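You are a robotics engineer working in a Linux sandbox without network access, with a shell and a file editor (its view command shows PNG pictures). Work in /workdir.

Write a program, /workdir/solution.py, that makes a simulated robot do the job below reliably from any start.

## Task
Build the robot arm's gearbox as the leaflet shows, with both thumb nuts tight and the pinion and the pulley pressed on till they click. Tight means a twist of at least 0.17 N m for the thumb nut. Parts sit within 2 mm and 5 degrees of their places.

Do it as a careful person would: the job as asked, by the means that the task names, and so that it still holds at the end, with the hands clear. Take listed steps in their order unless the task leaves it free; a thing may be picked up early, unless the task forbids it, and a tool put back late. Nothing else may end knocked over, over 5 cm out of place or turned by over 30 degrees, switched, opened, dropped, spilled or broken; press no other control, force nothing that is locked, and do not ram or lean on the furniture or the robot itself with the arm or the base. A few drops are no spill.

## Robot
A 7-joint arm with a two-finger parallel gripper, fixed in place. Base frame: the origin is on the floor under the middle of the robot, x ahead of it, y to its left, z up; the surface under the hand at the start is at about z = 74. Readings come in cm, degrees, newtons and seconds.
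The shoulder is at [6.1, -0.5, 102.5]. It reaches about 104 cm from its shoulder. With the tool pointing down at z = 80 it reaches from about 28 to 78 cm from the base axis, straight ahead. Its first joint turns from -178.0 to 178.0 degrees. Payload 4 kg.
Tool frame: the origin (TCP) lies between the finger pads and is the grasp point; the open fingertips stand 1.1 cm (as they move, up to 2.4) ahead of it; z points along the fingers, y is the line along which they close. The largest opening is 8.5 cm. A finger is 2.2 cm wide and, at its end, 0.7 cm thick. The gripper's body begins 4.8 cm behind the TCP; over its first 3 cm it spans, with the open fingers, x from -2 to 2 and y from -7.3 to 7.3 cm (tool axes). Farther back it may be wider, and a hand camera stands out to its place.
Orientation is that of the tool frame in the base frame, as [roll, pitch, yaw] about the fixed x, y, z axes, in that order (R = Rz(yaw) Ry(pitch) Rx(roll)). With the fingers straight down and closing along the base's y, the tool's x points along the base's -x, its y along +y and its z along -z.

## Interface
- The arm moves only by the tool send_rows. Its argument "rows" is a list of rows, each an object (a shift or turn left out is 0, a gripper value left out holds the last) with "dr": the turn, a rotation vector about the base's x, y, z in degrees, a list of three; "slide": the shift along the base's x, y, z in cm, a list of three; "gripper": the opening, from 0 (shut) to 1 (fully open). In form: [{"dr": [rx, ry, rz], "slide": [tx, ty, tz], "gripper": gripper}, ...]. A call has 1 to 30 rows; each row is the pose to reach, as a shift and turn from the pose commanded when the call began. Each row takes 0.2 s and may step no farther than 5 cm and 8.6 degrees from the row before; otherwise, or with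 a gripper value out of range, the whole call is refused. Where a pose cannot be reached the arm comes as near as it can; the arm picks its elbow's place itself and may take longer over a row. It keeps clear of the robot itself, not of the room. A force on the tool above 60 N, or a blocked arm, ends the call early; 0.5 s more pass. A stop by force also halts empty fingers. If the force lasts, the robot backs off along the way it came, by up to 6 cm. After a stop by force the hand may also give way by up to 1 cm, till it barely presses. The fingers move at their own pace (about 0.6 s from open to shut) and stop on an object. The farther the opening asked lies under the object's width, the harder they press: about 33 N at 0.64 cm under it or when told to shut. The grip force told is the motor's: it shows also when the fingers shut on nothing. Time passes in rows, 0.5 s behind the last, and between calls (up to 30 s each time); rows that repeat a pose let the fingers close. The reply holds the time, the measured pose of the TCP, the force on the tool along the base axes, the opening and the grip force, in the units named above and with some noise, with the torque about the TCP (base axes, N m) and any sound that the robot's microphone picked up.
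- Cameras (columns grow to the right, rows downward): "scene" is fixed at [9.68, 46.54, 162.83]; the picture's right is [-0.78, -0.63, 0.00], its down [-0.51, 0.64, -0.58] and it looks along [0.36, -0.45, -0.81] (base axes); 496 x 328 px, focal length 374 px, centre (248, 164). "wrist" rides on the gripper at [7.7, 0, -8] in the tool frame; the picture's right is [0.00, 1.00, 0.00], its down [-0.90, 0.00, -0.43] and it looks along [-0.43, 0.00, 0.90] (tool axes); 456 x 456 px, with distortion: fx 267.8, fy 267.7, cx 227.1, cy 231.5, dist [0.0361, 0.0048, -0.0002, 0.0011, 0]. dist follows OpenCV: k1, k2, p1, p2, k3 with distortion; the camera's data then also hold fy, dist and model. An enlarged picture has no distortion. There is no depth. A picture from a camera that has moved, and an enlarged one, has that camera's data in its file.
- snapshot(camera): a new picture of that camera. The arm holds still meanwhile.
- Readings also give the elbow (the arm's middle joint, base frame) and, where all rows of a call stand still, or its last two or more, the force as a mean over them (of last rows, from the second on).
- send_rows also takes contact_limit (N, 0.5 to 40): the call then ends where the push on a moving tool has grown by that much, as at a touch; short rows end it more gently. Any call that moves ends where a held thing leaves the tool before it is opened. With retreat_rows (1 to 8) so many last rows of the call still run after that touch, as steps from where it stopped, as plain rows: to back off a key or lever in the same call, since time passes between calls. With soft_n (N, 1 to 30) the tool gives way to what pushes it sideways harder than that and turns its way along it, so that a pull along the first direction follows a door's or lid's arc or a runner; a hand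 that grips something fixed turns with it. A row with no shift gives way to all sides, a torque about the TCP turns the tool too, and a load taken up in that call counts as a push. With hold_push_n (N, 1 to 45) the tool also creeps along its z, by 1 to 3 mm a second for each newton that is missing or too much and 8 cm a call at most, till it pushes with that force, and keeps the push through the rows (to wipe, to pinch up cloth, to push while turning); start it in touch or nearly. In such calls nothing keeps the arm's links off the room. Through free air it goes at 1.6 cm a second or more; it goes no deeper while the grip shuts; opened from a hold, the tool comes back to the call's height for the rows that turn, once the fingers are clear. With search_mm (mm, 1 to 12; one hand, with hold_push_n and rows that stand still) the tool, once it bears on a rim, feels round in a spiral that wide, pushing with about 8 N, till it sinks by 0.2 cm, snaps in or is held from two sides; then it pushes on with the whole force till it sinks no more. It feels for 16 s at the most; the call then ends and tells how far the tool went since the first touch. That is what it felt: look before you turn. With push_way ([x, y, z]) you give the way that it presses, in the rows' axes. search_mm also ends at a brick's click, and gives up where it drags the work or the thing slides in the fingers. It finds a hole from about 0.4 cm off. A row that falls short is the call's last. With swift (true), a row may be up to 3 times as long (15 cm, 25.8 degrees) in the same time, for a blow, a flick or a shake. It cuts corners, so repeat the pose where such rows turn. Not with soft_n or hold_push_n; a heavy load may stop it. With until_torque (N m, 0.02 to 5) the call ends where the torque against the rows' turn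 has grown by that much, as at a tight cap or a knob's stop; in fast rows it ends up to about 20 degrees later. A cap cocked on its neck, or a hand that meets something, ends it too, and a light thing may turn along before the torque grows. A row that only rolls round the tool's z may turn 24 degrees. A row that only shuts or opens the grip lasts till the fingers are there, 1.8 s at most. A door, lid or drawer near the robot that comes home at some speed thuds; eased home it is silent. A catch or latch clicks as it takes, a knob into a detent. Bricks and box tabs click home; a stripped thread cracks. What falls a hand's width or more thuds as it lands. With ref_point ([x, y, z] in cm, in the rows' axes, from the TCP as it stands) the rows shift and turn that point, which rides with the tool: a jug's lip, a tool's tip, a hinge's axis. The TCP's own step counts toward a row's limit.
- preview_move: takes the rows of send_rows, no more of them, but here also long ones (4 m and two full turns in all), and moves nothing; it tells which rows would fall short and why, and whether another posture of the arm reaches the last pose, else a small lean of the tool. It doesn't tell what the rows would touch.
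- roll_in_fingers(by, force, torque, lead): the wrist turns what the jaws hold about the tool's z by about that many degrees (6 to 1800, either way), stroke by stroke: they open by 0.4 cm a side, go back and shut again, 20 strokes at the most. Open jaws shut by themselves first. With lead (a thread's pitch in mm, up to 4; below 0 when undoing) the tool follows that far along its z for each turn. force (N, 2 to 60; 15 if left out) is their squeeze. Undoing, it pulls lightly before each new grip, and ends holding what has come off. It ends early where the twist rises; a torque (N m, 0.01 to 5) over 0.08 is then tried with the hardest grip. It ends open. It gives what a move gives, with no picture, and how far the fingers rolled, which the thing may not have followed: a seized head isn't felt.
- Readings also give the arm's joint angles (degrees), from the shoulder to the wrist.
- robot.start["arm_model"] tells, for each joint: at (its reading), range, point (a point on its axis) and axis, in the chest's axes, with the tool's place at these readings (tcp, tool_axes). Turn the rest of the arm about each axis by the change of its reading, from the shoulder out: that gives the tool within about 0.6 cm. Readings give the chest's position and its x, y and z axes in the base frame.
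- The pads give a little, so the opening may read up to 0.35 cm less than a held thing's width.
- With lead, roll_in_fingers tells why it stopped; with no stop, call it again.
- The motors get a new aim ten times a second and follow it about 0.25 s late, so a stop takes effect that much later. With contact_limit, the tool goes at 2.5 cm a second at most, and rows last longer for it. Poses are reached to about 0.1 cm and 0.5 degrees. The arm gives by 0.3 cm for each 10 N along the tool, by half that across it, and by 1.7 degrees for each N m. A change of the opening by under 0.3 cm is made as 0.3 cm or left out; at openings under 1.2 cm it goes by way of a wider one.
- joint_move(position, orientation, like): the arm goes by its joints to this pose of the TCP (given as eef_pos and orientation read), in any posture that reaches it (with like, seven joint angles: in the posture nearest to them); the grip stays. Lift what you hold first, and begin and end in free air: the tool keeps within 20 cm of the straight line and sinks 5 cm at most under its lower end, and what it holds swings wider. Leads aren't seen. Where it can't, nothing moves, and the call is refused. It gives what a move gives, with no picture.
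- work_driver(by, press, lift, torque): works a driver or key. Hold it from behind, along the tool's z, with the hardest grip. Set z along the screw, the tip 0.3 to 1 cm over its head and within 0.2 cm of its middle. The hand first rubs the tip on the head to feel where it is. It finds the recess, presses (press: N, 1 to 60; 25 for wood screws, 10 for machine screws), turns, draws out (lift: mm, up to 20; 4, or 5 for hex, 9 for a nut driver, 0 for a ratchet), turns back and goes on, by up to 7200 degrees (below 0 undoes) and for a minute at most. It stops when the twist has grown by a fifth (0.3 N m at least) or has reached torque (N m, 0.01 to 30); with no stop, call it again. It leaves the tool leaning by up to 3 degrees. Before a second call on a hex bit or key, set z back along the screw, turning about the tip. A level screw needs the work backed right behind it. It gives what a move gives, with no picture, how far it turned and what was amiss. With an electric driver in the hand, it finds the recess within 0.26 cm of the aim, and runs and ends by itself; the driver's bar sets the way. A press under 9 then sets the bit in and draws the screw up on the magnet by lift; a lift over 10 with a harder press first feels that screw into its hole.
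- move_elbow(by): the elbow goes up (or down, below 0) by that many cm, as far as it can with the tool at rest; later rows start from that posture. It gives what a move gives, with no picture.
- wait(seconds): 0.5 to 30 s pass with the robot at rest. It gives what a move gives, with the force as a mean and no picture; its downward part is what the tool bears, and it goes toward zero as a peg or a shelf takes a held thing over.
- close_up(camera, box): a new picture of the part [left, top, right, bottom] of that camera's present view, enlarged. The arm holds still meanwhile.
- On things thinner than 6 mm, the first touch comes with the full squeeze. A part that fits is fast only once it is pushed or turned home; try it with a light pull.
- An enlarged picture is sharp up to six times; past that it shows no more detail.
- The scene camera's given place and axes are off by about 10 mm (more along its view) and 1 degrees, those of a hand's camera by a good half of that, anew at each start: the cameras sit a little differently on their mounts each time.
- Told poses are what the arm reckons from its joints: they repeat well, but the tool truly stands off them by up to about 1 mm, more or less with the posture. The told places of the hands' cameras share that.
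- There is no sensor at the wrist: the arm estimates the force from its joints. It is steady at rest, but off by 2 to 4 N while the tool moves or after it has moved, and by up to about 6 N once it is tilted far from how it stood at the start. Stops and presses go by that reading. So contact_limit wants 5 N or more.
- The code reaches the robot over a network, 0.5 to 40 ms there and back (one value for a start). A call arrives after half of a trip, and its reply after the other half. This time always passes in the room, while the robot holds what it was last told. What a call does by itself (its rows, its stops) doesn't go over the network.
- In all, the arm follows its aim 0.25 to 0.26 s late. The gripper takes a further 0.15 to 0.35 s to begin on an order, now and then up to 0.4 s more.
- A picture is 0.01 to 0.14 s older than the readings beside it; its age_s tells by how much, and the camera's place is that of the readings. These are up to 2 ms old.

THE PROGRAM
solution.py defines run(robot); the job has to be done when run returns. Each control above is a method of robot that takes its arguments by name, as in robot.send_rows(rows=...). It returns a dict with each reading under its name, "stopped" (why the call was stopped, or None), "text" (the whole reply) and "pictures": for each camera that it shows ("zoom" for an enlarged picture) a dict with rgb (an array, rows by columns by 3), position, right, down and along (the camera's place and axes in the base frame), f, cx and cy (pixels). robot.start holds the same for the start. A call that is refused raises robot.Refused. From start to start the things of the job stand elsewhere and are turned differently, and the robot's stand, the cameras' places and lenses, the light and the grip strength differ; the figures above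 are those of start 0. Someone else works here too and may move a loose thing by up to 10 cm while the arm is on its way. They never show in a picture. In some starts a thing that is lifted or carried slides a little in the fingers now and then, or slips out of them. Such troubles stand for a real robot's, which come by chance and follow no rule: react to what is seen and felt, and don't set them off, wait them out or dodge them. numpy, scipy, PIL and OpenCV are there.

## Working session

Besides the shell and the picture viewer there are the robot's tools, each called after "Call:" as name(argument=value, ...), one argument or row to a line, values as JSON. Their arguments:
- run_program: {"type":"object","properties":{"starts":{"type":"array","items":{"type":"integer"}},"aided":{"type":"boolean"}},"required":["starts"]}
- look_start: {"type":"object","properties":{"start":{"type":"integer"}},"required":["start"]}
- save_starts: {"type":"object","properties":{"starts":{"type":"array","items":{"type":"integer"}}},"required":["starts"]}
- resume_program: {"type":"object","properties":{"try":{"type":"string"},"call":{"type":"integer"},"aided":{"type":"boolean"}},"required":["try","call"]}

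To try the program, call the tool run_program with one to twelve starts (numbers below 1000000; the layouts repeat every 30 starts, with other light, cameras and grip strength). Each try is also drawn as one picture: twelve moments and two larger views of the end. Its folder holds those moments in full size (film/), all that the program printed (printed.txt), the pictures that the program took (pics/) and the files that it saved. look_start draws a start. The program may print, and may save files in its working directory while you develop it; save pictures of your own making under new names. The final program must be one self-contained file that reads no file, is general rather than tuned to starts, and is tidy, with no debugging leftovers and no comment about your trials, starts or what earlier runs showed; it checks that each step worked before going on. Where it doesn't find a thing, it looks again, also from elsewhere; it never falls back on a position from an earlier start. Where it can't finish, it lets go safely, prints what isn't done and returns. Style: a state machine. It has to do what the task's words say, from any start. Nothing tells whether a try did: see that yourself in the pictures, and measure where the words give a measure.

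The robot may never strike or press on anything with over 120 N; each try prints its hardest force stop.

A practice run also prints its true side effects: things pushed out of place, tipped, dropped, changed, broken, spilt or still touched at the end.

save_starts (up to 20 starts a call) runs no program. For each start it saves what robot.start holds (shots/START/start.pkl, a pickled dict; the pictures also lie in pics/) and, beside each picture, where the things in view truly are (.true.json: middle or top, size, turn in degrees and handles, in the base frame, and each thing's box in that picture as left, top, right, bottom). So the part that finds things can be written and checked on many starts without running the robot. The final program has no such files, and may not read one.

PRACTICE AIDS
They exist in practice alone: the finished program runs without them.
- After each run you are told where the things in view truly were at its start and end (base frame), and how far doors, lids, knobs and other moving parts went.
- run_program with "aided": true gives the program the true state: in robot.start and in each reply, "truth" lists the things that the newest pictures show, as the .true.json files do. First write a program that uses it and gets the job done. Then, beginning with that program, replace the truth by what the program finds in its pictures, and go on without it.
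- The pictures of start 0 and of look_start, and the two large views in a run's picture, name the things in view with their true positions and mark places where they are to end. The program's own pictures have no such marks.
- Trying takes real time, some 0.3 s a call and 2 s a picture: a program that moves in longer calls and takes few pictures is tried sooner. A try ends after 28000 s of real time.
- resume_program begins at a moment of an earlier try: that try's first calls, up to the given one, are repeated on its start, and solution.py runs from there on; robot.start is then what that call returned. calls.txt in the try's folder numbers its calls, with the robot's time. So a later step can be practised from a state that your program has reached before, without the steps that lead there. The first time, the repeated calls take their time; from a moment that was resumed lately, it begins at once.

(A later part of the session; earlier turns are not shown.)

```bash
cd /workdir/dev; cat p7_job.py
```

```text
# ---------------------------------------------------------------- the job

@dataclass
class Step:
    """A part of the leaflet. Heights are those of its foot over the frame's."""
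    name: str
    kind: str
    x: float                # its place along the frame
    seat: float             # its height at home
    peg: str                # what it goes onto or into
    entry: float            # its height where it first meets that
    slide: float = 0.0      # the last bit that it slides by itself, where the fingers have no room
    meshes: str = None      # the gear whose small teeth it meets
    pressed: bool = False

    @property
    def fastened(self):
        return self.pressed or self.kind == "thumb nut"


STEPS = [
    Step("pinion", "pinion", MOTOR, BOSS, "shaft", MOTOR_TOP, pressed=True),
    Step("axle 1", "axle", AXLES[0], AXLE_FOOT, "hole", BOSS),
    Step("axle 2", "axle", AXLES[1], AXLE_FOOT, "hole", BOSS),
    Step("axle 3", "axle", AXLES[2], AXLE_FOOT, "hole", BOSS),
    Step("gear on axle 1", "double gear", AXLES[0], BOSS, "axle 1", AXLE_TOP, meshes="pinion"),
    Step("spacer on axle 2", "short spacer", AXLES[1], BOSS, "axle 2", AXLE_TOP, slide=0.9),
    Step("spacer on axle 3", "long spacer", AXLES[2], BOSS, "axle 3", AXLE_TOP),
    Step("gear on axle 2", "double gear", AXLES[1], BOSS + 1.2, "axle 2", AXLE_TOP, meshes="gear on axle 1"),
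    Step("spacer on axle 1", "short spacer", AXLES[0], BOSS + 2.3, "axle 1", AXLE_TOP),
    Step("output gear", "output gear", AXLES[2], BOSS + 2.4, "axle 3", AXLE_TOP, meshes="gear on axle 2"),
    Step("pillar 1", "pillar", STUDS[0], PLATE, "stud", STUD_TOP),
    Step("pillar 2", "pillar", STUDS[1], PLATE, "stud", STUD_TOP),
    Step("bridge", "bridge", 0.0, PLATE + 3.7, "frame", STUD_TOP),
    Step("thumb nut 1", "thumb nut", STUDS[0], PLATE + 4.7, "stud", STUD_TOP, slide=0.5),
    Step("thumb nut 2", "thumb nut", STUDS[1], PLATE + 4.7, "stud", STUD_TOP, slide=0.5),
    Step("bearing", "bearing", AXLES[2], PLATE + 4.2, "output gear", BOSS + 5.1),
    Step("pulley", "pulley", AXLES[2], BOSS + 5.2, "output gear", BOSS + 6.4, pressed=True),
]

# Lookouts over the table: azimuth, distance from the shoulder, and lean of the hand.
LOOKOUTS = [(-24, 36, 11), (6, 36, 11), (38, 36, 11), (48, 56, 23), (26, 56, 23), (4, 56, 23), (-18, 56, 23)]
MORE_LOOKOUTS = [(-38, 50, 20), (-8, 46, 16), (16, 46, 16), (60, 42, 14), (64, 58, 26), (36, 62, 32), (-28, 62, 32)]
TIGHT_TWIST, FIRM_TWIST, LAST_TURN = 0.19, 0.32, 60
SETBACKS = 14
LIKELY = 0.64
LEDGES = {"frame": (PLATE,), "bridge": (1.0,), "rack": (1.8, RACK_FLOOR)}
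FIRM_GRIP = (0.5, 0.5, 0.02, 0.2, 0.3, 10.0)
SINKING = (0, 0.1, 0.5, 0, 0, 10.0)


def lookouts_near(point):
    return [(azimuth(point) + aside, np.clip(apart(point, SHOULDER) - 4, 34, 60), 16) for aside in (0, 20, -20)]


class Builder:
    """The state machine. Each state is a method that does its work and gives the next state."""

    def __init__(self, robot):
        self.robot, self.arm, self.room = robot, Arm(robot), Room()
        self.eyes = Eyes(robot, self.arm)
        self.gearbox, self.fitted, self.doubts = None, {}, []
        self.part = None          # the step's part as it stands before it is picked
        self.load = None          # the part in the fingers, in tool axes
        self.goal = None          # where the arm is to bring it
        self.placed = None        # the part on the gearbox, till it is checked
        self.missed_at = None     # where the part was lost
        self.finds = []           # what the search has taken for it since it was last held
        self.width = self.clicks = self.fastenings = self.setbacks = 0
        self.fast = self.gearbox_sought = False

    def run(self):
        state = self.survey
        while state:
            note("--", state.__name__, self.step.name if self.step else "")  # DBG
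            try:
                state = state()
            except (Trouble, self.robot.Refused, ValueError, cv2.error) as trouble:
                if not isinstance(trouble, Trouble): note("EXCEPTION", traceback.format_exc()); print("EXCEPTION")  # DBG
                print(f"{self.step.name if self.step else 'end'}: {trouble}")
                note("TROUBLE", trouble, self.arm.stopped, truth_of(self))  # DBG
                self.setbacks += 1
                state = self.recover if self.setbacks <= SETBACKS + 3 else None
        undone = self.doubts + [step.name for step in STEPS if step.name not in self.fitted]
        print("Not done: " + ", ".join(undone) if undone else "The gearbox is built.")

    # ---- helpers

    @property
    def step(self):
        return STEPS[len(self.fitted)] if len(self.fitted) < len(STEPS) else None

    @property
    def span(self):
        return 2 * SHAPES[self.step.kind].ball[1] + 1

    def holding(self):
        return self.load is not None and abs(self.arm.width - self.width) < 0.3

    def fit_to_insert(self):
        """Whether the part sits in the fingers so that it can go in."""
        least, most = (-24, 48) if self.step.kind == "axle" else (-12, 12)
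        return (least < upright_lean(self.load) < most and abs(self.load.axes[1, 2]) < 0.06
                and abs(self.width - GRIPS[self.step.kind][1]) < 0.3
                and self.can_lay(0 if self.load.axes[0, 0] > 0 else 180))

    def held(self):
        return self.load.carried_by(Thing("fingers", self.arm.position, self.arm.axes, shape=Shape()))

    def reach(self, station, opening=None, height=0.0):
        """Goes to a station, or that high over it, if there is a way."""
        arm, (position, yaw, lean) = self.arm, station
        end = within_reach(position + height * UP, yaw, lean) if height else station
        route = self.room.route(arm.station, end, arm.width if opening is None else opening, self.load)
        if route:
            if opening is not None and opening < arm.width - 1:
                arm.grip(opening)
            if not arm.swing(route, opening) or arm.twisted:
                raise Trouble(arm.stopped or "the arm left its posture")
            arm.lift_elbow()
        return bool(route)

    def go(self, stations, opening=None, height=0.0):
        """Goes to the first of the stations that can be reached; gives it."""
        for station in stations:
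            if self.reach(station, opening, height):
                return station
        raise Trouble("the hand has no way to its place")

    def sightings(self, part):
        """How often the search has found the part at this place."""
        return sum(apart(part.middle, old.middle) < 1.5 for old in self.finds)

    def varied(self, ways, part):
        """The ways to get at a part, with those put last that have failed at this place."""
        tried = max(self.sightings(part) - 1, 0) % max(len(ways), 1)
        return ways[tried:] + ways[:tried]

    def approach(self, part, height):
        """Goes over the best grasp of a part that can be reached; gives it, or None."""
        grasps = self.varied(self.room.grasps(part, lambda yaw: self.can_lay(yaw - part.yaw)), part)
        return next((grasp for grasp in grasps if self.reach(grasp.station, grasp.opening, height)), None)

    def set_gearbox(self, pose):
        self.room.forget(self.gearbox)
        self.gearbox = Thing("frame", pose.position, pose.axes, pose.score,
                             Assembly([Thing("frame", np.zeros(3)), *self.fitted.values()]))
        self.room.things.append(self.gearbox)

    def work_yaw(self):
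        """The hand's yaw over the gearbox: the fingers close across it."""
        around = azimuth(self.gearbox.world([self.step.x, 0, 0]))
        return around + wrap(self.gearbox.yaw - around, 180)

    def can_lay(self, yaw):
        """Whether the wrist can turn a part that is held at this yaw to it into line with the gearbox."""
        return self.step.kind != "bridge" or abs(wrap(self.gearbox.yaw + yaw - azimuth(self.gearbox.position))) < 148

    def look_from(self, lookout):
        around, out, lean = lookout
        self.go([(at_height(SHOULDER + out * heading(around), TABLE + 36), around, lean)],
                None if self.load else FULL_OPENING)
        view = self.eyes.snapshot()
        if self.load:
            view.blind |= view.cover([self.held()], 4)
        return view

    def views_of(self, point, span):
        """Enlarged pictures of a point from three sides."""
        eyes, stands, views = self.eyes, [], []
        for way, lean in itertools.product(range(-120, 121, 30), (0, 12, 24, 36)):
            axes = hand_axes(azimuth(point) + way, lean)
            eye = point - 25 * axes @ eyes.tilt[:, 2]
            hidden = any(thing.shape.hides(thing.local([point + 0.5 * UP]), thing.local(eye))[0]
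                         for thing in self.room.having("frame", "leaflet"))
            stands.append((eye, 20 * hidden + abs(way) / 100 + lean / 6,
                           (eye - axes @ eyes.place, azimuth(point) + way, lean)))
        for _ in range(3):
            others = [view.eye for view in views] or [point]
            stands.sort(key=lambda stand: stand[1] - min(12, *(apart(stand[0], other) for other in others)))
            if any(self.reach(station, FULL_OPENING) for _, _, station in stands):
                views.append(eyes.zoom(point, span))
        return views

    def examine(self, point, without):
        """The step's part, if it stands or lies anyhow near the point."""
        kind = self.step.kind
        known = [piece for thing in self.room.things if thing.kind != "unknown" and thing is not without
                 for piece in thing.pieces() if apart(piece.middle, point) < piece.shape.ball[1] + self.span + 4]
        levels = [TABLE] + [thing.position[2] + ledge for thing in known for ledge in LEDGES.get(thing.kind, ())
                            if (np.abs(thing.local(point)[:2]) < thing.shape.boxes[1].max(0)[:2] + 3).all()]
        views = self.views_of(point, self.span + 6)
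        if len(views) < 2:
            return None
        part = find_fallen(views, kind, point, [level for level in levels if abs(level + 1 - point[2]) < 2.5], known)
        sketch("exam", views[0], [part], known); dump_exam(self, views, kind, point, levels, known)  # DBG
        note("exam", part.middle, part.tilt, part.score, truth_of(self))  # DBG
        return part if part.score > LIKELY else None

    def suspects(self, near):
        """Looks round, first near a point, and gives each place worth examining with what seems to stand there."""
        kind, room = self.step.kind, self.room
        for count, lookout in enumerate(([] if near is None else lookouts_near(near)) + LOOKOUTS + MORE_LOOKOUTS):
            before, view = room.having(kind), self.look_from(lookout)
            if kind in ("bridge", "axle"):
                self.find_large_things([view])
            self.take_stock(view, 1.8 if count < 3 else 1.3)
            yield from [(thing.middle, thing) for thing in room.having(kind) if thing not in before]
            known = [thing for thing in room.things if thing.kind != "unknown"]
            yield from [(point, None) for point in tinted_spots(view, kind, known)]
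            tops = [piece.world([x, 0, LEDGES[piece.kind][0] + 1]) for thing in known for piece in thing.pieces()
                    if piece.kind in LEDGES for x in ((-3, 3) if piece.kind == "rack" else (-7.5, -2.5, 2.5, 7.5))]
            if near is not None:
                yield from [(point, None) for point in sorted(tops, key=lambda top: apart(top, near))
                            if apart(point, near) < (8 if count < 2 else 25)]
        yield from [(point, None) for point in tops]

    def find_large_things(self, views):
        """Looks for the bridge and for the rack with its axles, as far as they are still wanted."""
        room = self.room
        for kind, top in (("bridge", 1.0), ("rack", 1.8)):
            if kind in self.fitted:
                continue
            others = [thing for thing in room.having("frame", "leaflet", "bridge") if thing.kind != kind]
            thing = find_flat(views, Thing(kind, np.zeros(3)), top, others)
            note(kind, thing.position, thing.yaw, thing.score)  # DBG
            if thing.score > 0.44 and not any(apart(thing.middle, old.middle) < 0.5 for old in room.having(kind)):
                room.forget(*room.having(kind))
                room.things.append(thing)
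                if kind == "rack" and "axle 3" not in self.fitted:
                    room.forget(*room.having("axle"))
                    room.things += [Thing("axle", thing.world([x, 0, RACK_FLOOR])) for x in RACK_SLOTS]

    def take_stock(self, view, least=1.8):
        """Looks closely at all that stands out in a view from here and is not known yet."""
        room = self.room
        known = [thing for thing in room.things if thing.kind != "unknown"]
        for point, width, strength in find_spots(view, known):
            if strength < least or not view.shows(view.project(point), 12):
                continue
            if any(apart(thing.middle, point) < RADII[thing.kind] + 0.8 for thing in room.having(*LOOKS)):
                continue
            close = self.eyes.zoom(point, 9.0) if width < 7 else None
            thing = identify(close, point) if close else None
            if close: sketch("spot", close, [thing])  # DBG
            if thing and any(apart(other.middle, thing.middle) < 1.0 for other in room.having(*LOOKS)):
                continue
            if not thing and strength > 2.5 and width > 1.2 and apart(point, SHOULDER) > 34:
                thing = Thing("unknown", at_height(point, TABLE), shape=Shape().drum(0.55 * width, 0, min(width, 12)))
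            if thing:
                room.forget(*[other for other in room.having("unknown") if apart(other.position, thing.position) < 2.5])
                room.things.append(thing)

    def see_load(self, screens=()):
        """Fits the held part in a picture, for it may have slid. Gives it and the fingers."""
        view = self.eyes.zoom(self.held().middle, self.span + 1)
        hand = self.eyes.hand(view, self.arm.width)
        screens, level = [hand, *screens], hand_axes(self.arm.yaw)
        expected = self.load.carried_by(hand)
        sunk = match(view, [expected.moved(-UP * depth) for depth in np.arange(-0.8, 1.6, 0.08)], 0.02, screens)
        held, sunk = (refine([view], guess, SINKING, level, screens) for guess in (expected, sunk))
        note("load", self.load.position, self.load.score, "firm", held.position - expected.position, held.score,  # DBG
             "sunk", sunk.position - expected.position, sunk.score)  # DBG
        if sunk.score > 1.12 * held.score:
            held = sunk
        if held.score < 0.72 * self.load.score:
            pads = hand.world([0, 0, tip_reach(self.arm.width) - 0.5])
            askew = match(view, [guess.moved(-UP * depth, hand.axes[:, 1] * pitch, pads)
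                                 for guess in (expected, held) for depth in (-0.4, 0, 0.4, 0.8)
< truncated lines 272-391 >
...nd to a freer place, with their tips on its top."""
        arm, part = self.arm, self.part
        self.room.forget(part)
        self.missed_at = part.middle
        for (position, yaw, lean), shift in self.varied(self.room.shoves(part), part):
            if self.reach((position, yaw, lean), 0, 2.0):
                note("shove", position, yaw, lean, shift)  # DBG
                if arm.line(position + 0.6 * UP, hand_axes(yaw, lean), step=0.4, contact_limit=10):
                    arm.line(position - 0.5 * UP, step=0.15, contact_limit=6)
                    arm.line(arm.aim - 0.2 * UP)
                    arm.line(arm.aim + shift, step=0.3, contact_limit=12)
                    self.missed_at = part.middle + shift
                arm.rise(2.5)
                break
        raise Trouble(f"the fingers could not get round the {part.kind}")

    def pick(self):
        arm, part = self.arm, self.part
        grasp = self.approach(part, part.top - part.floor + 0.7 - (0 if part.toppled else GRIPS[part.kind][0]))
        if not grasp:
            return self.shove
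        position, yaw, lean = grasp.station
        note("grasp", grasp, "laying", laying(part.kind, part.axes[:, 2] @ hand_axes(yaw, lean)), arm.joints)  # DBG
        self.room.forget(part)
        self.missed_at = part.middle
        if not arm.line(position, hand_axes(yaw, lean), step=0.4, contact_limit=10):
            raise Trouble(f"the fingers met something at the {part.kind}")
        arm.grip(0)
        if abs(arm.width - grasp.width) > (0.3 if part.toppled else 0.2):
            raise Trouble(f"the fingers missed the {part.kind}")
        view = self.eyes.zoom(part.middle, self.span + 1)
        hand = self.eyes.hand(view, arm.width)
        screens = [hand, *self.room.having("rack")]
        held = part.moved(-hand.axes[:, 1] * hand.local(part.middle)[1])
        held = refine([view], match(view, spins(held), 0.15, screens), FIRM_GRIP, hand_axes(yaw), screens)
        sketch("grip", view, [held], screens)  # DBG
        self.load, self.width = held.relative_to(hand), arm.width
        self.missed_at, self.goal, self.finds = None, None, []
        note("grip", arm.width, self.load.position, held.score)  # DBG
        if not arm.rise(3.0 if part.floor < TABLE + 1 else max(CARRY_HEIGHT - part.floor, 3.0)):
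            raise Trouble(f"the {part.kind} did not come up")
        return self.set_down if part.toppled else self.aim

    def set_down(self):
        """Puts the held part down on a free place, upright if the hand can lean that far, for a better grip."""
        arm, room = self.arm, self.room
        position, yaw, lean = self.go(room.free_stands(self.load, self.width, arm.position), height=2.0)
        if self.held().tilt < 3 and abs(lean) < 30:
            self.see_load()
            position, yaw, lean = self.go(room.free_stands(self.load, self.width, self.held().position), height=2.0)
        arm.line(position + 0.6 * UP, hand_axes(yaw, lean), step=0.5, contact_limit=10)
        arm.line(position - 0.3 * UP, step=0.1, contact_limit=6)
        part = self.held().foot_down()
        note("laid", part.middle, part.floor - TABLE, part.tilt, "lean", lean, arm.position - position, bool(arm.stopped), arm.joints)  # DBG
        self.let_go()
        if part.tilt < 3:
            room.things.append(Thing(part.kind, at_height(part.position, TABLE), turn(UP * part.yaw)))
        else:
            self.missed_at = part.middle
        self.setbacks += 1
        return self.withdraw if self.setbacks > SETBACKS else self.fetch if part.tilt < 3 else self.search

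    def let_go(self):
        """Opens the fingers and lifts them over the part."""
        arm = self.arm
        top = self.held().top if self.load else arm.position[2]
        arm.grip(self.width + JAW_ROOM)
        self.load = None
        arm.rise(max(top - arm.position[2] + tip_reach(arm.width), 0) + 1.5, 0.5)

    def aim(self):
        """Carries the part over the gearbox and measures it and its peg from one stand."""
        arm, step = self.arm, self.step
        if not self.fit_to_insert():
            return self.set_down
        yaw, x = self.work_yaw(), step.x
        aside = -heading(yaw) * max(RADII[step.kind] + 0.9 - (CARRY_HEIGHT - TABLE - step.entry) / 2, 0)
        if step.kind == "bridge":
            yaw = self.gearbox.yaw + (0 if self.load.axes[0, 0] > 0 else 180)
            aside, x = 4.2 * heading(yaw + 90), STUDS[1] * np.sign(self.load.axes[0, 0])
        lean = upright_lean(self.load)
        foot = at_height(self.gearbox.world([step.x, 0, 0]) + aside, CARRY_HEIGHT)
        self.go([(foot - hand_axes(yaw, lean) @ self.load.position, yaw, lean)])
        held, hand = self.see_load()
        if not self.fit_to_insert():
            return self.set_down
        view = self.eyes.zoom(self.gearbox.world([x, 0, step.entry]), 12 if step.kind == "bridge" else 7)
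        box = peg = self.see_gearbox(view, [hand, held])
        sketch("peg", view, [box], [hand, held])  # DBG
        if box.score < 0.22 and not self.gearbox_sought:
            return self.find_gearbox
        self.gearbox_sought = False
        if step.peg != "frame":
            expected = self.fitted.get(step.peg) or Thing(step.peg, [x, 0, step.entry])
            others = [thing.carried_by(box) for thing in self.fitted.values() if thing is not expected]
            peg = refine([view], expected.carried_by(box), (0.1, 0.1, 0, 0, 0, 0), screens=[hand, held, *others])
            note("peg", box.local(peg.position) - expected.position, peg.score)  # DBG
        self.set_gearbox(box)
        spin = 0.0
        if step.meshes:
            mate = self.fitted[step.meshes].yaw / TOOTH_PITCH["pinion"]
            spin = wrap(box.yaw + 180 + (0.5 - mate) * TOOTH_PITCH[step.kind] - held.yaw, TOOTH_PITCH[step.kind])
        elif step.kind == "bridge":
            spin = wrap(box.yaw - held.yaw)
        seat = at_height(peg.position, box.position[2] + step.seat) + arm.position - hand.position
        self.goal = Thing(step.kind, seat, turn(UP * (held.yaw + spin)))
        self.clicks, self.fastenings, self.fast = arm.clicks, 0, False
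        return self.insert

    def find_gearbox(self):
        """Finds the gearbox anew after it has been moved."""
        views = [self.look_from(lookout) for lookout in lookouts_near(self.gearbox.position)]
        box = find_moved(views, self.gearbox, self.room.having("leaflet", "bridge"))
        if box.score > 0.25:
            self.set_gearbox(box)
        self.gearbox_sought = True
        raise Trouble("the gearbox was not where it had been")

    def insert(self):
        """Lowers the part by touch, feeling for the hole or the teeth's gaps where it bears."""
        arm, step, goal = self.arm, self.step, self.goal
        yaw, lean = arm.yaw + wrap(goal.yaw - self.held().yaw), upright_lean(self.load)
        axes, offset = hand_axes(yaw, lean if abs(lean) > 1.5 else 0.0), np.zeros(3)
        for height in (CARRY_HEIGHT - goal.position[2], step.entry - step.seat + 1.0, step.entry - step.seat + 0.4):
            foot = goal.position + height * UP
            if not arm.line(foot - axes @ self.load.position + offset, axes, step=1.0, contact_limit=12):
                raise Trouble(f"the {step.kind} met something on its way down")
            offset += 0.6 * at_height(foot - self.held().position, 0)
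        for attempt, twist in enumerate((0, 5, -10, 13, -16)):
            overrun = 0.3 if step.slide == 0 or step.kind == "thumb nut" else 0.0
            arm.line(arm.aim - (self.over_seat() - step.slide + overrun) * UP, step=0.15, contact_limit=6)
            note("insert", self.held().position - goal.position, arm.force, bool(arm.stopped))  # DBG
            if not self.holding():
                raise Trouble(f"the {step.kind} slipped out")
            near = 0.4 if step.pressed else step.slide + (0.15 if step.meshes or attempt == 0 else 0.3)
            if self.over_seat() < near:
                break
            if step.meshes and self.over_seat() < 1.6 and not step.pressed:
                arm.line(arm.aim + 0.2 * UP, turn(UP * (twist or 2)) @ arm.aim_axes)
            elif attempt < 2:
                arm.push(10, search_mm=3)
                tell("search", arm); note("   ", self.held().position - goal.position)  # DBG
                if self.over_seat() < step.slide + 0.3:
                    break
        most = 0.6 if step.pressed else step.slide + 0.3
        if self.over_seat() > most:
            self.see_load([self.gearbox])
        if self.over_seat() > most:
            raise Trouble(f"the {step.kind} does not go home")
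        self.placed = self.seated(self.held().yaw)
        if step.kind == "thumb nut":
            arm.grip(self.width + JAW_ROOM)
            self.load = None
        else:
            self.let_go()
        return self.fasten

    def fasten(self):
        """Makes the placed part fast if it is to be."""
        step = self.step
        self.fast |= self.arm.clicks > self.clicks if step.pressed else not step.fastened
        if self.fast or self.fastenings == 3:
            return self.check
        self.fastenings += 1
        return self.press if step.pressed else self.tighten

    def press(self):
        """Presses the part with the shut fingertips till it clicks."""
        arm, top = self.arm, self.goal.position + (HEIGHTS[self.step.kind] + tip_reach(0)) * UP
        if apart(arm.position, top) > 1.0:
            self.go([(top, self.work_yaw(), 0)], height=4.0)
        arm.line(top + 1.5 * UP, hand_axes(arm.yaw))
        arm.grip(0)
        arm.line(arm.aim - 2.0 * UP, step=0.15, contact_limit=6)
        for force in (25, 35, 45):
            if arm.clicks == self.clicks:
                arm.push(force, 14)
                tell("press", arm); note("   ", arm.position - top)  # DBG
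        for _ in range(2):
            if arm.clicks == self.clicks:
                arm.follow([(arm.aim - 0.15 * UP, arm.aim_axes)] * 4)
                tell("press more", arm)  # DBG
        arm.rise(3.5, 0.5)
        if arm.clicks == self.clicks:
            raise Trouble(f"the {self.step.kind} does not click")
        return self.fasten

    def tighten(self):
        """Runs the nut down its thread till it is felt to be tight, and then gives it a last firm turn."""
        arm, (tips, width) = self.arm, GRIPS["thumb nut"]
        seated = self.goal.position + (tips + tip_reach(width)) * UP
        if np.linalg.norm(arm.position - seated) > 1.5:
            self.go([(seated, self.work_yaw(), 0)], width + JAW_ROOM, 2.5)
            arm.line(seated + 0.3 * UP, step=0.3, contact_limit=10)
        for _ in range(6):
            arm.line(at_height(seated, max(arm.position[2], seated[2])), hand_axes(arm.yaw))
            self.fast = arm.screw(1800, TIGHT_TWIST)
            tell("roll", arm); note("   ", arm.position - seated)  # DBG
            if self.fast:
                nut_truth(self)  # DBG
                arm.line(seated, hand_axes(arm.yaw))
                arm.screw(LAST_TURN, FIRM_TWIST)
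                tell("last turn", arm); nut_truth(self)  # DBG
                break
        self.let_go()
        arm.swing([(arm.aim, self.work_yaw(), 0)])
        arm.lift_elbow()
        if not self.fast:
            raise Trouble("the thumb nut does not get tight")
        return self.fasten

    def inspect(self):
        """Looks whether a part that left the fingers over its peg has slid onto it."""
        self.placed = self.seated(self.goal.yaw)
        seen, _ = self.see_placed(3.5)
        note("inspect", seen.position - self.placed.position, edge_likeness(seen), truth_of(self))  # DBG
        if edge_likeness(seen) > 0.6:
            return self.fasten
        self.placed = self.goal = None
        return self.search

    def check(self):
        """Looks whether the part sits at home, from a second side if the first leaves doubt.

        A part that was felt to go fast is never pulled at again, for the gearbox would come with it.
        """
        step = self.step
        for aside in (3.5, -3.5):
            seen, box = self.see_placed(aside)
            there, proud = edge_likeness(seen) > 0.55, seen.position[2] - box.position[2] - step.seat
            note("check", proud, seen.tilt, seen.score, edge_likeness(seen), truth_of(self))  # DBG
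            home = there and proud < 0.35
            if home:
                break
        self.placed = self.missed_at = None
        if home or step.fastened and self.fast:
            if not (home and self.fast):
                self.doubts.append(f"{step.name} ({'not felt to be fast' if home else 'not seen at home'})")
            self.fitted[step.name] = Thing(step.kind, [step.x, 0, step.seat], turn(UP * (seen.yaw - box.yaw)))
            self.set_gearbox(box)
            self.setbacks, self.goal, self.finds = 0, None, []
            return self.fetch if self.step else self.withdraw
        if not there:
            self.missed_at = seen.position
            raise Trouble(f"the {step.kind} is not at its place")
        self.room.things.append(seen)
        raise Trouble(f"the {step.kind} stands proud")

    def recover(self):
        """Gets the hand into free air and takes the step up again."""
        arm = self.arm
        arm.trust_readings()
        if self.gearbox is None:
            return self.survey if self.setbacks <= 3 else None
        if self.load is not None and not self.holding():
            self.missed_at, self.load = self.held().middle, None
        if self.setbacks % 5 == 0:
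            self.room.forget(*self.room.having("unknown"))
        if self.load is None and arm.reply["finger_force"] > 5:
            arm.grip(arm.width + JAW_ROOM)
        low = self.held().floor if self.load else arm.position[2] - tip_reach(arm.width)
        if low < CARRY_HEIGHT - 1:
            arm.rise(CARRY_HEIGHT - low if apart(arm.position, SHOULDER) < 64 else 3.0)
        if arm.twisted or posture(arm.position, arm.axes, leeway=0.8) is None:
            around = azimuth(arm.position)
            arm.line(at_height(SHOULDER + 46 * heading(around), TABLE + 38))
            arm.unfold(at_height(SHOULDER + 46 * heading(around), TABLE + 38), around, 10)
        if not self.step or self.setbacks > SETBACKS:
            return self.set_down if self.load else self.withdraw
        if self.load or self.placed:
            return self.aim if self.load else self.fasten
        if self.missed_at is None:
            return self.fetch
        return self.inspect if self.goal and apart(self.missed_at, self.goal.position) < 0.6 else self.search

    def withdraw(self):
        around = azimuth(self.arm.position)
        self.go([(at_height(SHOULDER + 40 * heading(around), TABLE + 34), around, 0)])


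def run(robot):
    robot = Spy(robot)  # DBG
    try: return Builder(robot).run()  # DBG
    except Exception: return note(traceback.format_exc()), print('CRASH')  # DBG
    Builder(robot).run()
```

```bash
cd /workdir/dev; sed -n 268,395p p7_job.py
```

```text
        if held.score < 0.72 * self.load.score:
            pads = hand.world([0, 0, tip_reach(self.arm.width) - 0.5])
            askew = match(view, [guess.moved(-UP * depth, hand.axes[:, 1] * pitch, pads)
                                 for guess in (expected, held) for depth in (-0.4, 0, 0.4, 0.8)
                                 for pitch in range(-24, 25, 4)], 0.6, screens)
            for _ in range(2):
                askew = refine([view], askew, (1, 0.3, 0.1, 0.5, 8, 10), level, screens)
            note("askew", askew.position - expected.position, askew.tilt, askew.score)  # DBG
            if askew.score > 1.2 * held.score:
                held = askew
        if np.linalg.norm(held.position - expected.position) > 0.15: note("SLID", held.position, truth_of(self))  # DBG
        sketch("held", view, [held], screens)  # DBG
        self.load = held.relative_to(hand)
        return held, hand

    def see_gearbox(self, view, screens):
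        box = match(view, [self.gearbox], 0.6, screens)
        b = refine([view], box, (0.5, 0.5, 0, 0, 0, 0.15), screens=screens)  # DBG
        note("box", self.gearbox.local(b.position), b.yaw - self.gearbox.yaw, b.score)  # DBG
        return refine([view], box, (0.5, 0.5, 0, 0, 0, 0.15), screens=screens)

    def see_placed(self, aside):
        """The placed part, fitted in a picture from one side, and the gearbox in that picture."""
        step, yaw = self.step, self.work_yaw()
        self.go([(at_height(self.placed.position, CARRY_HEIGHT + 2.5) + side * heading(yaw + 90), yaw, 0)
                 for side in (aside, -aside, 0)], FULL_OPENING)
        view = self.eyes.zoom(self.placed.middle, self.span + 3)
        hand = self.eyes.hand(view, self.arm.width)
        box = self.see_gearbox(view, [hand, self.placed])
        placed, screens, fits = Thing(step.kind, box.world([step.x, 0, step.seat]), self.placed.axes), [hand, box], []
        for heights in ([0.0], np.arange(0.25, 2, 0.125)):
            seen = match(view, [guess.moved(UP * z) for guess in spins(placed) for z in heights], 0.03, screens)
            fits.append(refine([view], seen, (0.02, 0.02, 1, 1, 1, 10), screens=screens,
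                               prior=placed.moved(twist=UP * wrap(seen.yaw - placed.yaw))))
        note("fits", [(round(float(t.position[2] - placed.position[2]), 2), round(float(t.score), 2)) for t in fits])  # DBG
        seen = phase_small_teeth(view, fits[int(fits[1].score > 1.25 * fits[0].score)], screens)
        seen = refine([view], seen, (0.01, 0.01, 0.01, 0, 0, 2), screens=screens)
        shifted = refine([view], match(view, [seen], 0.12, screens), (0.05, 0.05, 0.01, 0, 0, 2), screens=screens)
        note("loose", edge_likeness(seen), edge_likeness(shifted), likeness(view, seen))  # DBG
        seen.score = max(seen.score, shifted.score)
        sketch("check", view, [seen], screens)  # DBG
        return seen, box

    def seated(self, yaw):
        """The step's part as it is to sit."""
        return Thing(self.step.kind, self.gearbox.world([self.step.x, 0, self.step.seat]), turn(UP * yaw))

    def over_seat(self):
        """How high the held part stands over its seat."""
        return self.held().position[2] - self.goal.position[2]

    # ---- states

    def survey(self):
        arm, room = self.arm, self.room
        around, out, lean = LOOKOUTS[0]
        arm.unfold(at_height(SHOULDER + out * heading(around), TABLE + 36), around, lean)
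        lookouts = LOOKOUTS + (MORE_LOOKOUTS if self.setbacks else [])
        views = [self.look_from(lookout) for lookout in lookouts]
        frame = find_frame(views)
        note("frame", frame and (frame.position, frame.yaw, frame.score))  # DBG
        room.things = [frame] if frame else []
        frame = frame and self.eyes.calibrate(frame, room)
        if not frame:
            raise Trouble("the frame was not found")
        for view in views:
            view.remount(self.eyes.mount)
        room.things = find_leaflet(views)
        self.set_gearbox(frame)
        self.find_large_things(views)
        for lookout in lookouts:
            self.take_stock(self.look_from(lookout))
        note("STOCK", [(t.kind, t.position[:2].round(1).tolist()) for t in room.things])  # DBG
        return self.fetch

    def fetch(self):
        """Goes over the step's part and makes sure where it stands."""
        parts = self.room.having(self.step.kind)
        if not parts:
            return self.search
        self.part = part = min(parts, key=lambda thing: (not thing.toppled, apart(thing.middle, self.gearbox.position)))
        if part.toppled:
            return self.pick
        if not self.approach(part, HEIGHTS[part.kind] + 4):
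            return self.shove
        view = self.eyes.zoom(part.middle, self.span + 2)
        screens = [self.eyes.hand(view, self.arm.width), *self.room.having("rack", "frame")]
        self.part = locate(view, part, 1.2, screens)
        sketch("look", view, [self.part], screens)  # DBG
        note("look", self.part.position - part.position, self.part.score, likeness(view, self.part), "lean", self.arm.lean)  # DBG
        self.room.forget(part)
        if likeness(view, self.part) < 0.55:
            self.missed_at = None if part.kind == "axle" and len(parts) > 1 else part.position
            raise Trouble(f"the {part.kind} is not where it was")
        self.room.things.append(self.part)
        return self.pick

    def search(self):
        """Looks for the step's part where it went missing, and then all over the table."""
        room, near, self.missed_at, examined, finds = self.room, self.missed_at, None, [], []
        for point, seeming in self.suspects(near):
            if not seeming and any(np.linalg.norm(point - other) < 2.0 for other in examined):
                continue
            examined.append(point)
            part = self.examine(point, seeming) or seeming
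            room.forget(seeming)
            if part:
                far = near is None or apart(part.middle, near) > 20
                doubt = 0.08 * far + 0.07 * self.sightings(part)
                finds.append(((0.7 if part is seeming else part.score) - doubt, part))
                if finds[-1][0] > LIKELY:
                    break
        if not finds:
            self.setbacks += 4
            raise Trouble(f"the {self.step.kind} is nowhere to be seen")
        part = max(finds, key=lambda find: find[0])[1]
        room.forget(*[thing for thing in room.having("unknown")
                      if apart(thing.position, part.middle) < part.shape.ball[1] + 1.5])
        room.things.append(part)
        self.finds.append(part)
        return self.fetch

    def shove(self):
        """Drags a part that the fingers cannot get round to a freer place, with their tips on its top."""
        arm, part = self.arm, self.part
        self.room.forget(part)
        self.missed_at = part.middle
        for (position, yaw, lean), shift in self.varied(self.room.shoves(part), part):
```

```bash
cd /workdir/dev; cat p3_vision.py; cat tl.py; cat dbg.py
```

```text
# ---------------------------------------------------------------- pictures

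class View:
    """A picture and its camera. mount holds the camera's shift and turn against its told place."""

    def __init__(self, picture, mount):
        self.rgb = np.ascontiguousarray(picture["rgb"], np.uint8)
        self.size = np.array(self.rgb.shape[1::-1])
        self.focal = np.array([picture["f"], picture.get("fy", picture["f"])], float)
        self.centre = np.array([picture["cx"], picture["cy"]], float)
        self.dist = np.array(picture.get("dist", np.zeros(5)), float)
        self.told_eye = np.array(picture["position"], float)
        self.told_axes = Rotation.from_matrix(
            np.column_stack([picture["right"], picture["down"], picture["along"]])).as_matrix()
        self.tone = cv2.GaussianBlur(np.log(self.rgb.astype(np.float32) + 20), (0, 0), 0.8)
        self.blind = np.zeros(self.rgb.shape[:2], bool)
        self.grains = {}
        self.remount(mount)

    def remount(self, mount):
        self.eye = self.told_eye + self.told_axes @ mount[:3]
        self.axes = self.told_axes @ turn(mount[3:])

    def shrunk(self, factor):
        """The same view with fewer pixels."""
        view = copy.copy(self)
        view.size = np.round(self.size / factor).astype(int)
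        view.rgb, view.tone = (cv2.resize(image, tuple(view.size), interpolation=cv2.INTER_AREA)
                               for image in (self.rgb, self.tone))
        share = view.size / self.size
        view.focal, view.centre, view.grains = self.focal * share, (self.centre + 0.5) * share - 0.5, {}
        return view

    def bend(self, flat):
        x, y = flat[..., 0], flat[..., 1]
        k1, k2, p1, p2, k3 = self.dist
        r2 = np.minimum(x * x + y * y, 3.0)
        gain = 1 + r2 * (k1 + r2 * (k2 + r2 * k3))
        return np.stack([x * gain + 2 * p1 * x * y + p2 * (r2 + 2 * x * x),
                         y * gain + p1 * (r2 + 2 * y * y) + 2 * p2 * x * y], -1)

    def project(self, points):
        local = (np.asarray(points, float) - self.eye) @ self.axes
        flat = local[..., :2] / np.maximum(local[..., 2:], 0.5)
        return (self.bend(flat) if self.dist.any() else flat) * self.focal + self.centre

    def rays(self, pixels):
        flat = seen = (np.asarray(pixels, float) - self.centre) / self.focal
        for _ in range(6 if self.dist.any() else 0):
            flat = flat + seen - self.bend(flat)
        return unit(np.concatenate([flat, np.ones_like(flat[..., :1])], -1) @ self.axes.T)

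    def meet(self, pixels, point, normal=UP):
        """Where the pixels' rays meet a plane."""
        rays = self.rays(pixels)
        return self.eye + rays * (((point - self.eye) @ normal) / (rays @ normal))[..., None]

    def shows(self, pixels, border=2):
        return ((pixels >= border) & (pixels < self.size - 1 - border)).all(-1)

    def clear(self, pixels, things=()):
        """Which pixels show the table's surroundings, and none of the things."""
        blind = self.blind | self.cover(things, 2) if things else self.blind
        column, row = np.moveaxis(np.clip(pixels, 0, self.size - 1).astype(int), -1, 0)
        return self.shows(pixels, 4) & ~blind[row, column]

    def scale(self, point):
        """Pixels per cm at a point."""
        return self.focal[0] / max((point - self.eye) @ self.axes[:, 2], 1.0)

    def sample(self, image, pixels):
        return cv2.remap(image, pixels.astype(np.float32), None, cv2.INTER_LINEAR,
                         borderMode=cv2.BORDER_REPLICATE)

    def outline(self, points, tangents):
        """The pixels of edge points and the edges' directions there."""
        pixels = self.project(points)
        return pixels, unit(self.project(points + 1e-3 * tangents) - pixels + 1e-12)

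    def cover(self, things, margin=0):
        """A mask of what the things cover, widened by some pixels."""
        mask = np.zeros(self.rgb.shape[:2], np.uint8)
        for thing in things:
            for points in thing.hulls():
                pixels = np.clip(self.project(points), -4000, 4000).round().astype(np.int32)
                cv2.fillConvexPoly(mask, cv2.convexHull(pixels), 1)
        return cv2.dilate(mask, disc(margin)) > 0

    def grain(self, shrink):
        if shrink not in self.grains:
            small = cv2.resize(self.tone, None, fx=1 / shrink, fy=1 / shrink, interpolation=cv2.INTER_AREA)
            self.grains[shrink] = edge_grain(small)
        return self.grains[shrink]


def disc(radius):
    size = 2 * int(round(radius)) + 1
    return cv2.getStructuringElement(cv2.MORPH_ELLIPSE, (size, size))


def edge_grain(tone, clear=...):
    """Each pixel's edge direction as a doubled angle, as long as the edge is clear."""
    gx, gy = cv2.Scharr(tone, cv2.CV_32F, 1, 0) / 32, cv2.Scharr(tone, cv2.CV_32F, 0, 1) / 32
    power = (gx * gx + gy * gy).sum(2)
    floor = max(6 * float(np.median(np.append(power[clear], 0))), 4e-4)
    grain = np.dstack([(gy * gy - gx * gx).sum(2), -2 * (gx * gy).sum(2)]) / (power + floor)[..., None]
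    return cv2.GaussianBlur(grain, (0, 0), 0.7)


def stencil(pixels, ways, weights):
    """Edges drawn in the manner of edge_grain, and the drawing's top left pixel."""
    corner = np.floor(pixels.min(0)).astype(int)
    cells = np.round(pixels - corner).astype(int)
    drawing = np.zeros((*(cells.max(0)[::-1] + 1), 2), np.float32)
    doubled = np.column_stack([ways[:, 0] ** 2 - ways[:, 1] ** 2, 2 * ways[:, 0] * ways[:, 1]])
    np.add.at(drawing, (cells[:, 1], cells[:, 0]), doubled * (weights / weights.sum())[:, None])
    return drawing, corner


def match(view, guesses, reach, screens=(), normal=UP):
    """Slides each guess in a plane by up to reach; gives the one whose edges fit the picture best."""
    scale = view.scale(guesses[0].middle)
    shrink, best = max(1, round(scale / 30)), None
    grain, room = view.grain(shrink), max(1, round(reach * scale / shrink))
    for guess in guesses:
        points, tangents, weights = guess.edges(view.eye, screens)
        pixels, ways = view.outline(points, tangents)
        near = view.shows(pixels, -room * shrink)
        if near.sum() < 12:
            continue
        drawing, corner = stencil((pixels[near] + 0.5) / shrink - 0.5, ways[near], weights[near])
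        size = tuple(int(n) + 2 * room for n in drawing.shape[1::-1])
        window = cv2.warpAffine(grain, np.float32([[1, 0, room - corner[0]], [0, 1, room - corner[1]]]),
                                size, flags=cv2.INTER_NEAREST)
        _, score, _, spot = cv2.minMaxLoc(cv2.matchTemplate(window, drawing, cv2.TM_CCORR))
        if best is None or score > best.score:
            anchor = points[near].mean(0)
            pixel = view.project(anchor) + (np.array(spot) - room) * shrink
            best = guess.moved(view.meet(pixel, anchor, normal) - anchor)
            best.score = score
    return best or guesses[0].moved()


def find_edges(view, points, tangents, reach):
    """Looks across each edge for the picture's edge: its pixel, the normal and how clear it is."""
    pixels, ways = view.outline(points, tangents)
    normals = ways[:, ::-1] * [1, -1]
    steps = np.arange(-math.ceil(2 * reach) - 2, math.ceil(2 * reach) + 3) / 2
    across = pixels[:, None] + steps[:, None] * normals[:, None]
    strips = [view.sample(view.tone, across + k * ways[:, None]) for k in (-1.2, 0.0, 1.2)]
    profile = sum(strips) / 3
    slope = np.linalg.norm(profile[:, 2:] - profile[:, :-2], axis=2)
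    askew = np.linalg.norm(strips[2] - strips[0], axis=2)[:, 1:-1] / 2.4
    steps = steps[1:-1]
    peaks = (slope[:, 1:-1] >= slope[:, :-2]) & (slope[:, 1:-1] > slope[:, 2:])
    merit = peaks * np.sqrt(slope[:, 1:-1]) * np.exp(-0.5 * (steps[1:-1] / reach) ** 2)
    rows, k = np.arange(len(pixels)), merit.argmax(1) + 1
    before, top, after = slope[rows, k - 1], slope[rows, k], slope[rows, k + 1]
    offset = steps[k] + np.clip(0.25 * (before - after) / np.minimum(before - 2 * top + after, -1e-9), -0.3, 0.3)
    clear = top ** 2 / (top ** 2 + 6 * askew[rows, k] ** 2 + 0.02 ** 2)
    return pixels + offset[:, None] * normals, normals, clear * peaks.any(1) * view.shows(pixels, 3)


def refine(views, thing, slack, basis=np.eye(3), screens=(), prior=None):
    """Fits a thing to the edges in the views.

    slack tells how far it may plausibly lie from the prior: three shifts and three turns,
    along and about the columns of basis. Zero holds that freedom still.
    """
    slack, prior = np.maximum(np.array(slack, float), 1e-4), prior or thing
    for reach in (0.07, 0.05, 0.035, 0.03):
        pivot = thing.middle
        off = np.r_[(pivot - prior.middle) @ basis, turn_vector(thing.axes @ prior.axes.T) @ basis]
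        rows, gaps, trust, total, agreed = [], [], [], 1e-9, 0.0
        for view in views:
            points, tangents, weights = thing.edges(view.eye, screens)
            if not len(points):
                continue
            scale = view.scale(pivot)
            found, normals, clear = find_edges(view, points, tangents, max(reach * scale, 1.5))
            pixels = view.project(points)
            motions = list(basis.T) + [np.radians(np.cross(axis, points - pivot)) for axis in basis.T]
            unit_gap = max(0.01 * scale, 0.5)
            rows.append(np.column_stack([((view.project(points + 1e-3 * motion) - pixels) * normals).sum(1)
                                         for motion in motions]) * 1e3 / unit_gap)
            gaps.append(((found - pixels) * normals).sum(1) / unit_gap)
            trust.append(weights * clear / 6)
            total += (weights * view.shows(pixels, 3)).sum()
            agreed += (weights * clear * np.exp(-0.5 * (gaps[-1] / 1.6) ** 2)).sum()
        if not rows:
            return thing.moved()
        rows, gaps, trust, step = np.vstack(rows), np.hstack(gaps), np.hstack(trust), np.zeros(6)
        for width in (3.0, 2.0, 1.3, 1.3):
            weight = trust / (1 + ((gaps - rows @ step) / width) ** 2)
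            step = np.linalg.solve((rows.T * weight) @ rows + np.diag(slack ** -2),
                                   (rows.T * weight) @ gaps - off * slack ** -2)
        thing = thing.moved(basis @ step[:3], basis @ step[3:], pivot)
        thing.score = agreed / total
    return thing


ON_TABLE = (1.0, 1.0, 0.03, 0, 0, 10.0)


def spins(thing):
    """The thing, turned through one tooth if it has teeth."""
    pitch = TOOTH_PITCH.get(thing.kind)
    if not pitch:
        return [thing]
    return [thing.moved(twist=thing.axes[:, 2] * angle) for angle in np.arange(0, pitch, pitch / 5)]


def phase_small_teeth(view, thing, screens=()):
    """Turns a double gear by whole large teeth till its small teeth fit too."""
    if thing.kind != "double gear":
        return thing
    return match(view, [thing.moved(twist=thing.axes[:, 2] * 15 * k) for k in range(12)], 0.02, screens)


def locate(view, guess, reach, screens=()):
    """The pose of a thing that rests at the guess's height, within reach of it."""
    thing = match(view, spins(guess), reach, screens)
    thing = match(view, spins(thing), 0.15, screens)
    thing = refine([view], thing, ON_TABLE, screens=screens)
    return refine([view], phase_small_teeth(view, thing, screens), ON_TABLE, screens=screens)


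def find_frame(views):
    """Finds the frame by its row of three dark holes, and tells its ends apart by its outline."""
    best = None
    for view in views:
        light = view.tone.mean(2)
        dark = cv2.morphologyEx(light, cv2.MORPH_BLACKHAT, disc(5))
        peaks = (dark == cv2.dilate(dark, disc(4))) & (dark > 0.25)
        pixels = np.argwhere(peaks)[np.argsort(-dark[peaks])[:150], ::-1].astype(float)
        pixels = pixels[view.rays(pixels)[:, 2] < -0.5] if len(pixels) else pixels
        if len(pixels) < 3:
            continue
        spots = view.meet(pixels, (TABLE + PLATE) * UP)
        for i, j in np.argwhere(np.abs(np.linalg.norm(spots[:, None] - spots, axis=2) - 6.8) < 0.6):
            middle = (spots[i] + spots[j]) / 2
            if np.linalg.norm(spots - middle, axis=1).min() > 0.25:
                continue
            yaw, stretch = bearing_of(spots[j] - spots[i]), 6.8 / apart(spots[i], spots[j])
            beside = view.project([middle + a * heading(yaw) + b * heading(yaw + 90)
                                   for a in (-3.4, -1.7, 0, 1.7, 3.4) for b in (-1.8, 1.8)])
            if np.ptp(view.sample(light, beside[None])) > 0.6:
                continue
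            middle = view.eye + (middle - view.eye) * (1 + stretch) / 2
            guess = Thing("frame", middle - AXLES[1] * heading(yaw) - PLATE * UP, turn([0, 0, yaw]))
            guess = match(view, [guess.moved(twist=UP * a, pivot=middle) for a in (-2, -1, 0, 1, 2)], 0.2)
            for _ in range(3):
                guess = refine([view], guess, (1, 1, 1, 0, 0, 3))
            if best is None or guess.score > best.score:
                best = guess
    return best


def hole_pixels(view, frame, reach):
    """The pixels of the three axle holes' middles, or None."""
    holes = Shape()
    for x in AXLES:
        holes.ring(0.41, PLATE, x).ring(0.5, BOSS, x, 0.3).ring(0.85, BOSS, x, 0.2)
    middle = frame.world([AXLES[1], 0, PLATE])
    row = Thing("frame", frame.position, frame.axes, shape=holes)
    row = match(view, [row.moved((middle - view.eye) * grow, UP * angle, middle)
                       for grow in np.arange(-0.09, 0.091, 0.015) for angle in np.arange(-3, 3.1, 1.0)], reach)
    pixels = []
    for x in AXLES:
        hole = match(view, [Thing("hole", row.world([x, 0, BOSS]))], 0.12)
        hole = refine([view], hole, (1, 1, 0.1, 0, 0, 0))
        pixels.append(view.project(hole.world([0, 0, PLATE - BOSS])))
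        if hole.score < 0.3 or not view.shows(pixels[-1], 0.45 * view.scale(hole.position)):
            return None
    return np.array(pixels)


def solve_mount(sightings, frame, mount):
    """The camera mount and the frame pose that explain the holes in all views, and each view's misfit."""
    holes = np.array([[x, 0, PLATE] for x in AXLES])

    def posed(values):
        return Thing("frame", values[6:9], turn([0, 0, values[9]]))

    def misfit(values):
        gaps = [values[:3] / 40, values[3:6] / 40, [(values[8] - TABLE) * 0.4]]
        for view, pixels in sightings:
            view.remount(values[:6])
            points = posed(values).world(holes)
            gap = (view.project(points) - pixels) / view.scale(points[1])
            gaps += [gap.mean(0), 3 * (gap - gap.mean(0)).ravel()]
        return np.concatenate(gaps)

    fit = least_squares(misfit, np.r_[mount, frame.position, frame.yaw], loss="soft_l1", f_scale=0.04)
    return fit.x[:6], posed(fit.x), np.abs(misfit(fit.x)[7:]).reshape(len(sightings), -1).max(1)

import sys,glob,pickle,time,json; sys.path.insert(0,'/workdir/dev')
from mont import mont,save,picfile
OFFLINE=True
for _f in sorted(glob.glob('/workdir/dev/p[0-9]_*.py'))+['/workdir/dev/dbg.py']: exec(compile(open(_f).read(),_f,'exec'))
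np.set_printoptions(precision=3,suppress=True,linewidth=200)
def draw(view,things,screens=(),g=0.75,up=1):
    im=np.clip(255*(view.rgb/255.)**g,0,255).astype(np.uint8).copy()
    if up!=1: im=cv2.resize(im,None,fx=up,fy=up,interpolation=cv2.INTER_CUBIC)
    for t in things:
        if t is None: continue
        for u in (view.project(t.edges(view.eye,screens)[0])+.5)*up-.5:
            if abs(u).max()<3000: cv2.circle(im,(int(round(u[0])),int(round(u[1]))),1 if up==1 else 0,(255,0,255),-1)
    return im
def loadpic(run,n):
    f=picfile(run,n)
    p=json.load(open(f[:-4]+'.json')); p['rgb']=cv2.imread(f)[:,:,::-1].copy(); return p


# ---- DBG
import os, time, traceback
np.set_printoptions(precision=2, suppress=True, linewidth=200)
_LOG = open('log.txt', 'w') if not globals().get('OFFLINE') else None
_CALLS = [0]
TRUTH = {}
def note(*a):
    s = ' '.join(('%.2f' % x) if isinstance(x, (float, np.floating)) else str(x) for x in a)
    if _LOG: _LOG.write('[%d] %s\n' % (_CALLS[0], s)); _LOG.flush()
    else: print(s)
def sketch(tag, view, things, screens=()):
    if not _LOG: return
    im = np.clip(255 * (view.rgb / 255.) ** 0.8, 0, 255).astype(np.uint8).copy()
    for t in things:
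        if t is None: continue
        for u in view.project(t.edges(view.eye, screens)[0]):
            if abs(u).max() < 3000: cv2.circle(im, (int(round(u[0])), int(round(u[1]))), 1, (255, 0, 255), -1)
    cv2.imwrite('s%03d_%s.jpg' % (_CALLS[0], tag.replace(' ', '_')), im[:, :, ::-1])
class Spy:
    def __init__(self, robot):
        self._r = robot; self.start = robot.start; self.Refused = robot.Refused; self._truth(robot.start)
        self._f = open('replies.txt', 'w')
    def _truth(self, r):
        self.truth = r.get('truth') or []
        for t in self.truth: TRUTH[(t['name'], tuple(t['centre']))] = t
    def __getattr__(self, name):
        f = getattr(self._r, name)
        def call(**k):
            _CALLS[0] += 1
            r = f(**k); self._truth(r)
            short = {a: (b if a != 'rows' else (len(b), {c: np.round(d, 2).tolist() for c, d in b[-1].items()})) for a, b in k.items()}
            lines = [l for l in r['text'].split('\n') if not l.startswith(('chest', 'elbow'))]
            self._f.write('[%d] %s %s\n    %s\n' % (_CALLS[0], name, short, ' | '.join(lines))); self._f.flush()
            return r
        return call
KIND = {'motor pinion': 'pinion', 'steel axle': 'axle', 'ball bearing': 'bearing', 'belt pulley': 'pulley', 'gearbox frame': 'frame', 'gearbox bridge': 'bridge', 'axle rack': 'rack'}
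def tell(tag, arm):
    t = arm.reply['text']; extra = [l for l in t.split('\n') if not l.startswith(('clock','eef','orient','force','mean','moment','width','finger_f','joint','elbow','chest'))]
    note(tag, arm.position, 'F', arm.force, 'M', arm.reply['moment'], 'w', arm.width, extra)
def truth_of(job):
    if not job.step: return ''
    out = []
    for t in job.robot.truth:
        if KIND.get(t['name'], t['name']) == job.step.kind:
            c = np.array(t['centre'])
            out.append((t['centre'], t['tilt']) + ((job.gearbox.local(c).round(1).tolist(),) if job.gearbox is not None and apart(c, job.gearbox.position) < 13 else ()))
    return 'T ' + str(out)
def dump_exam(job, views, kind, point, levels, known):
    import pickle
    T = [t for t in job.robot.truth if KIND.get(t['name'], t['name']) == kind]
    vs = [dict(png=cv2.imencode('.png', v.rgb)[1], f=v.focal[0], fy=v.focal[1], cx=v.centre[0], cy=v.centre[1], dist=v.dist, position=v.eye,
               right=v.axes[:, 0], down=v.axes[:, 1], along=v.axes[:, 2]) for v in views]
    pickle.dump((vs, kind, point, levels, [(t.kind, t.position, t.axes) for t in known], T), open('e%03d.pkl' % _CALLS[0], 'wb'))

def nut_truth(job):
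    T = job.robot.snapshot(camera='wrist').get('truth') or []
    note('nut truth', [(t['yaw'], t['centre']) for t in T if t['name'] == 'thumb nut' and apart(t['centre'], job.arm.position) < 1],
         [t['yaw'] for t in T if t['name'] in ('gearbox frame', 'gearbox bridge')])
```

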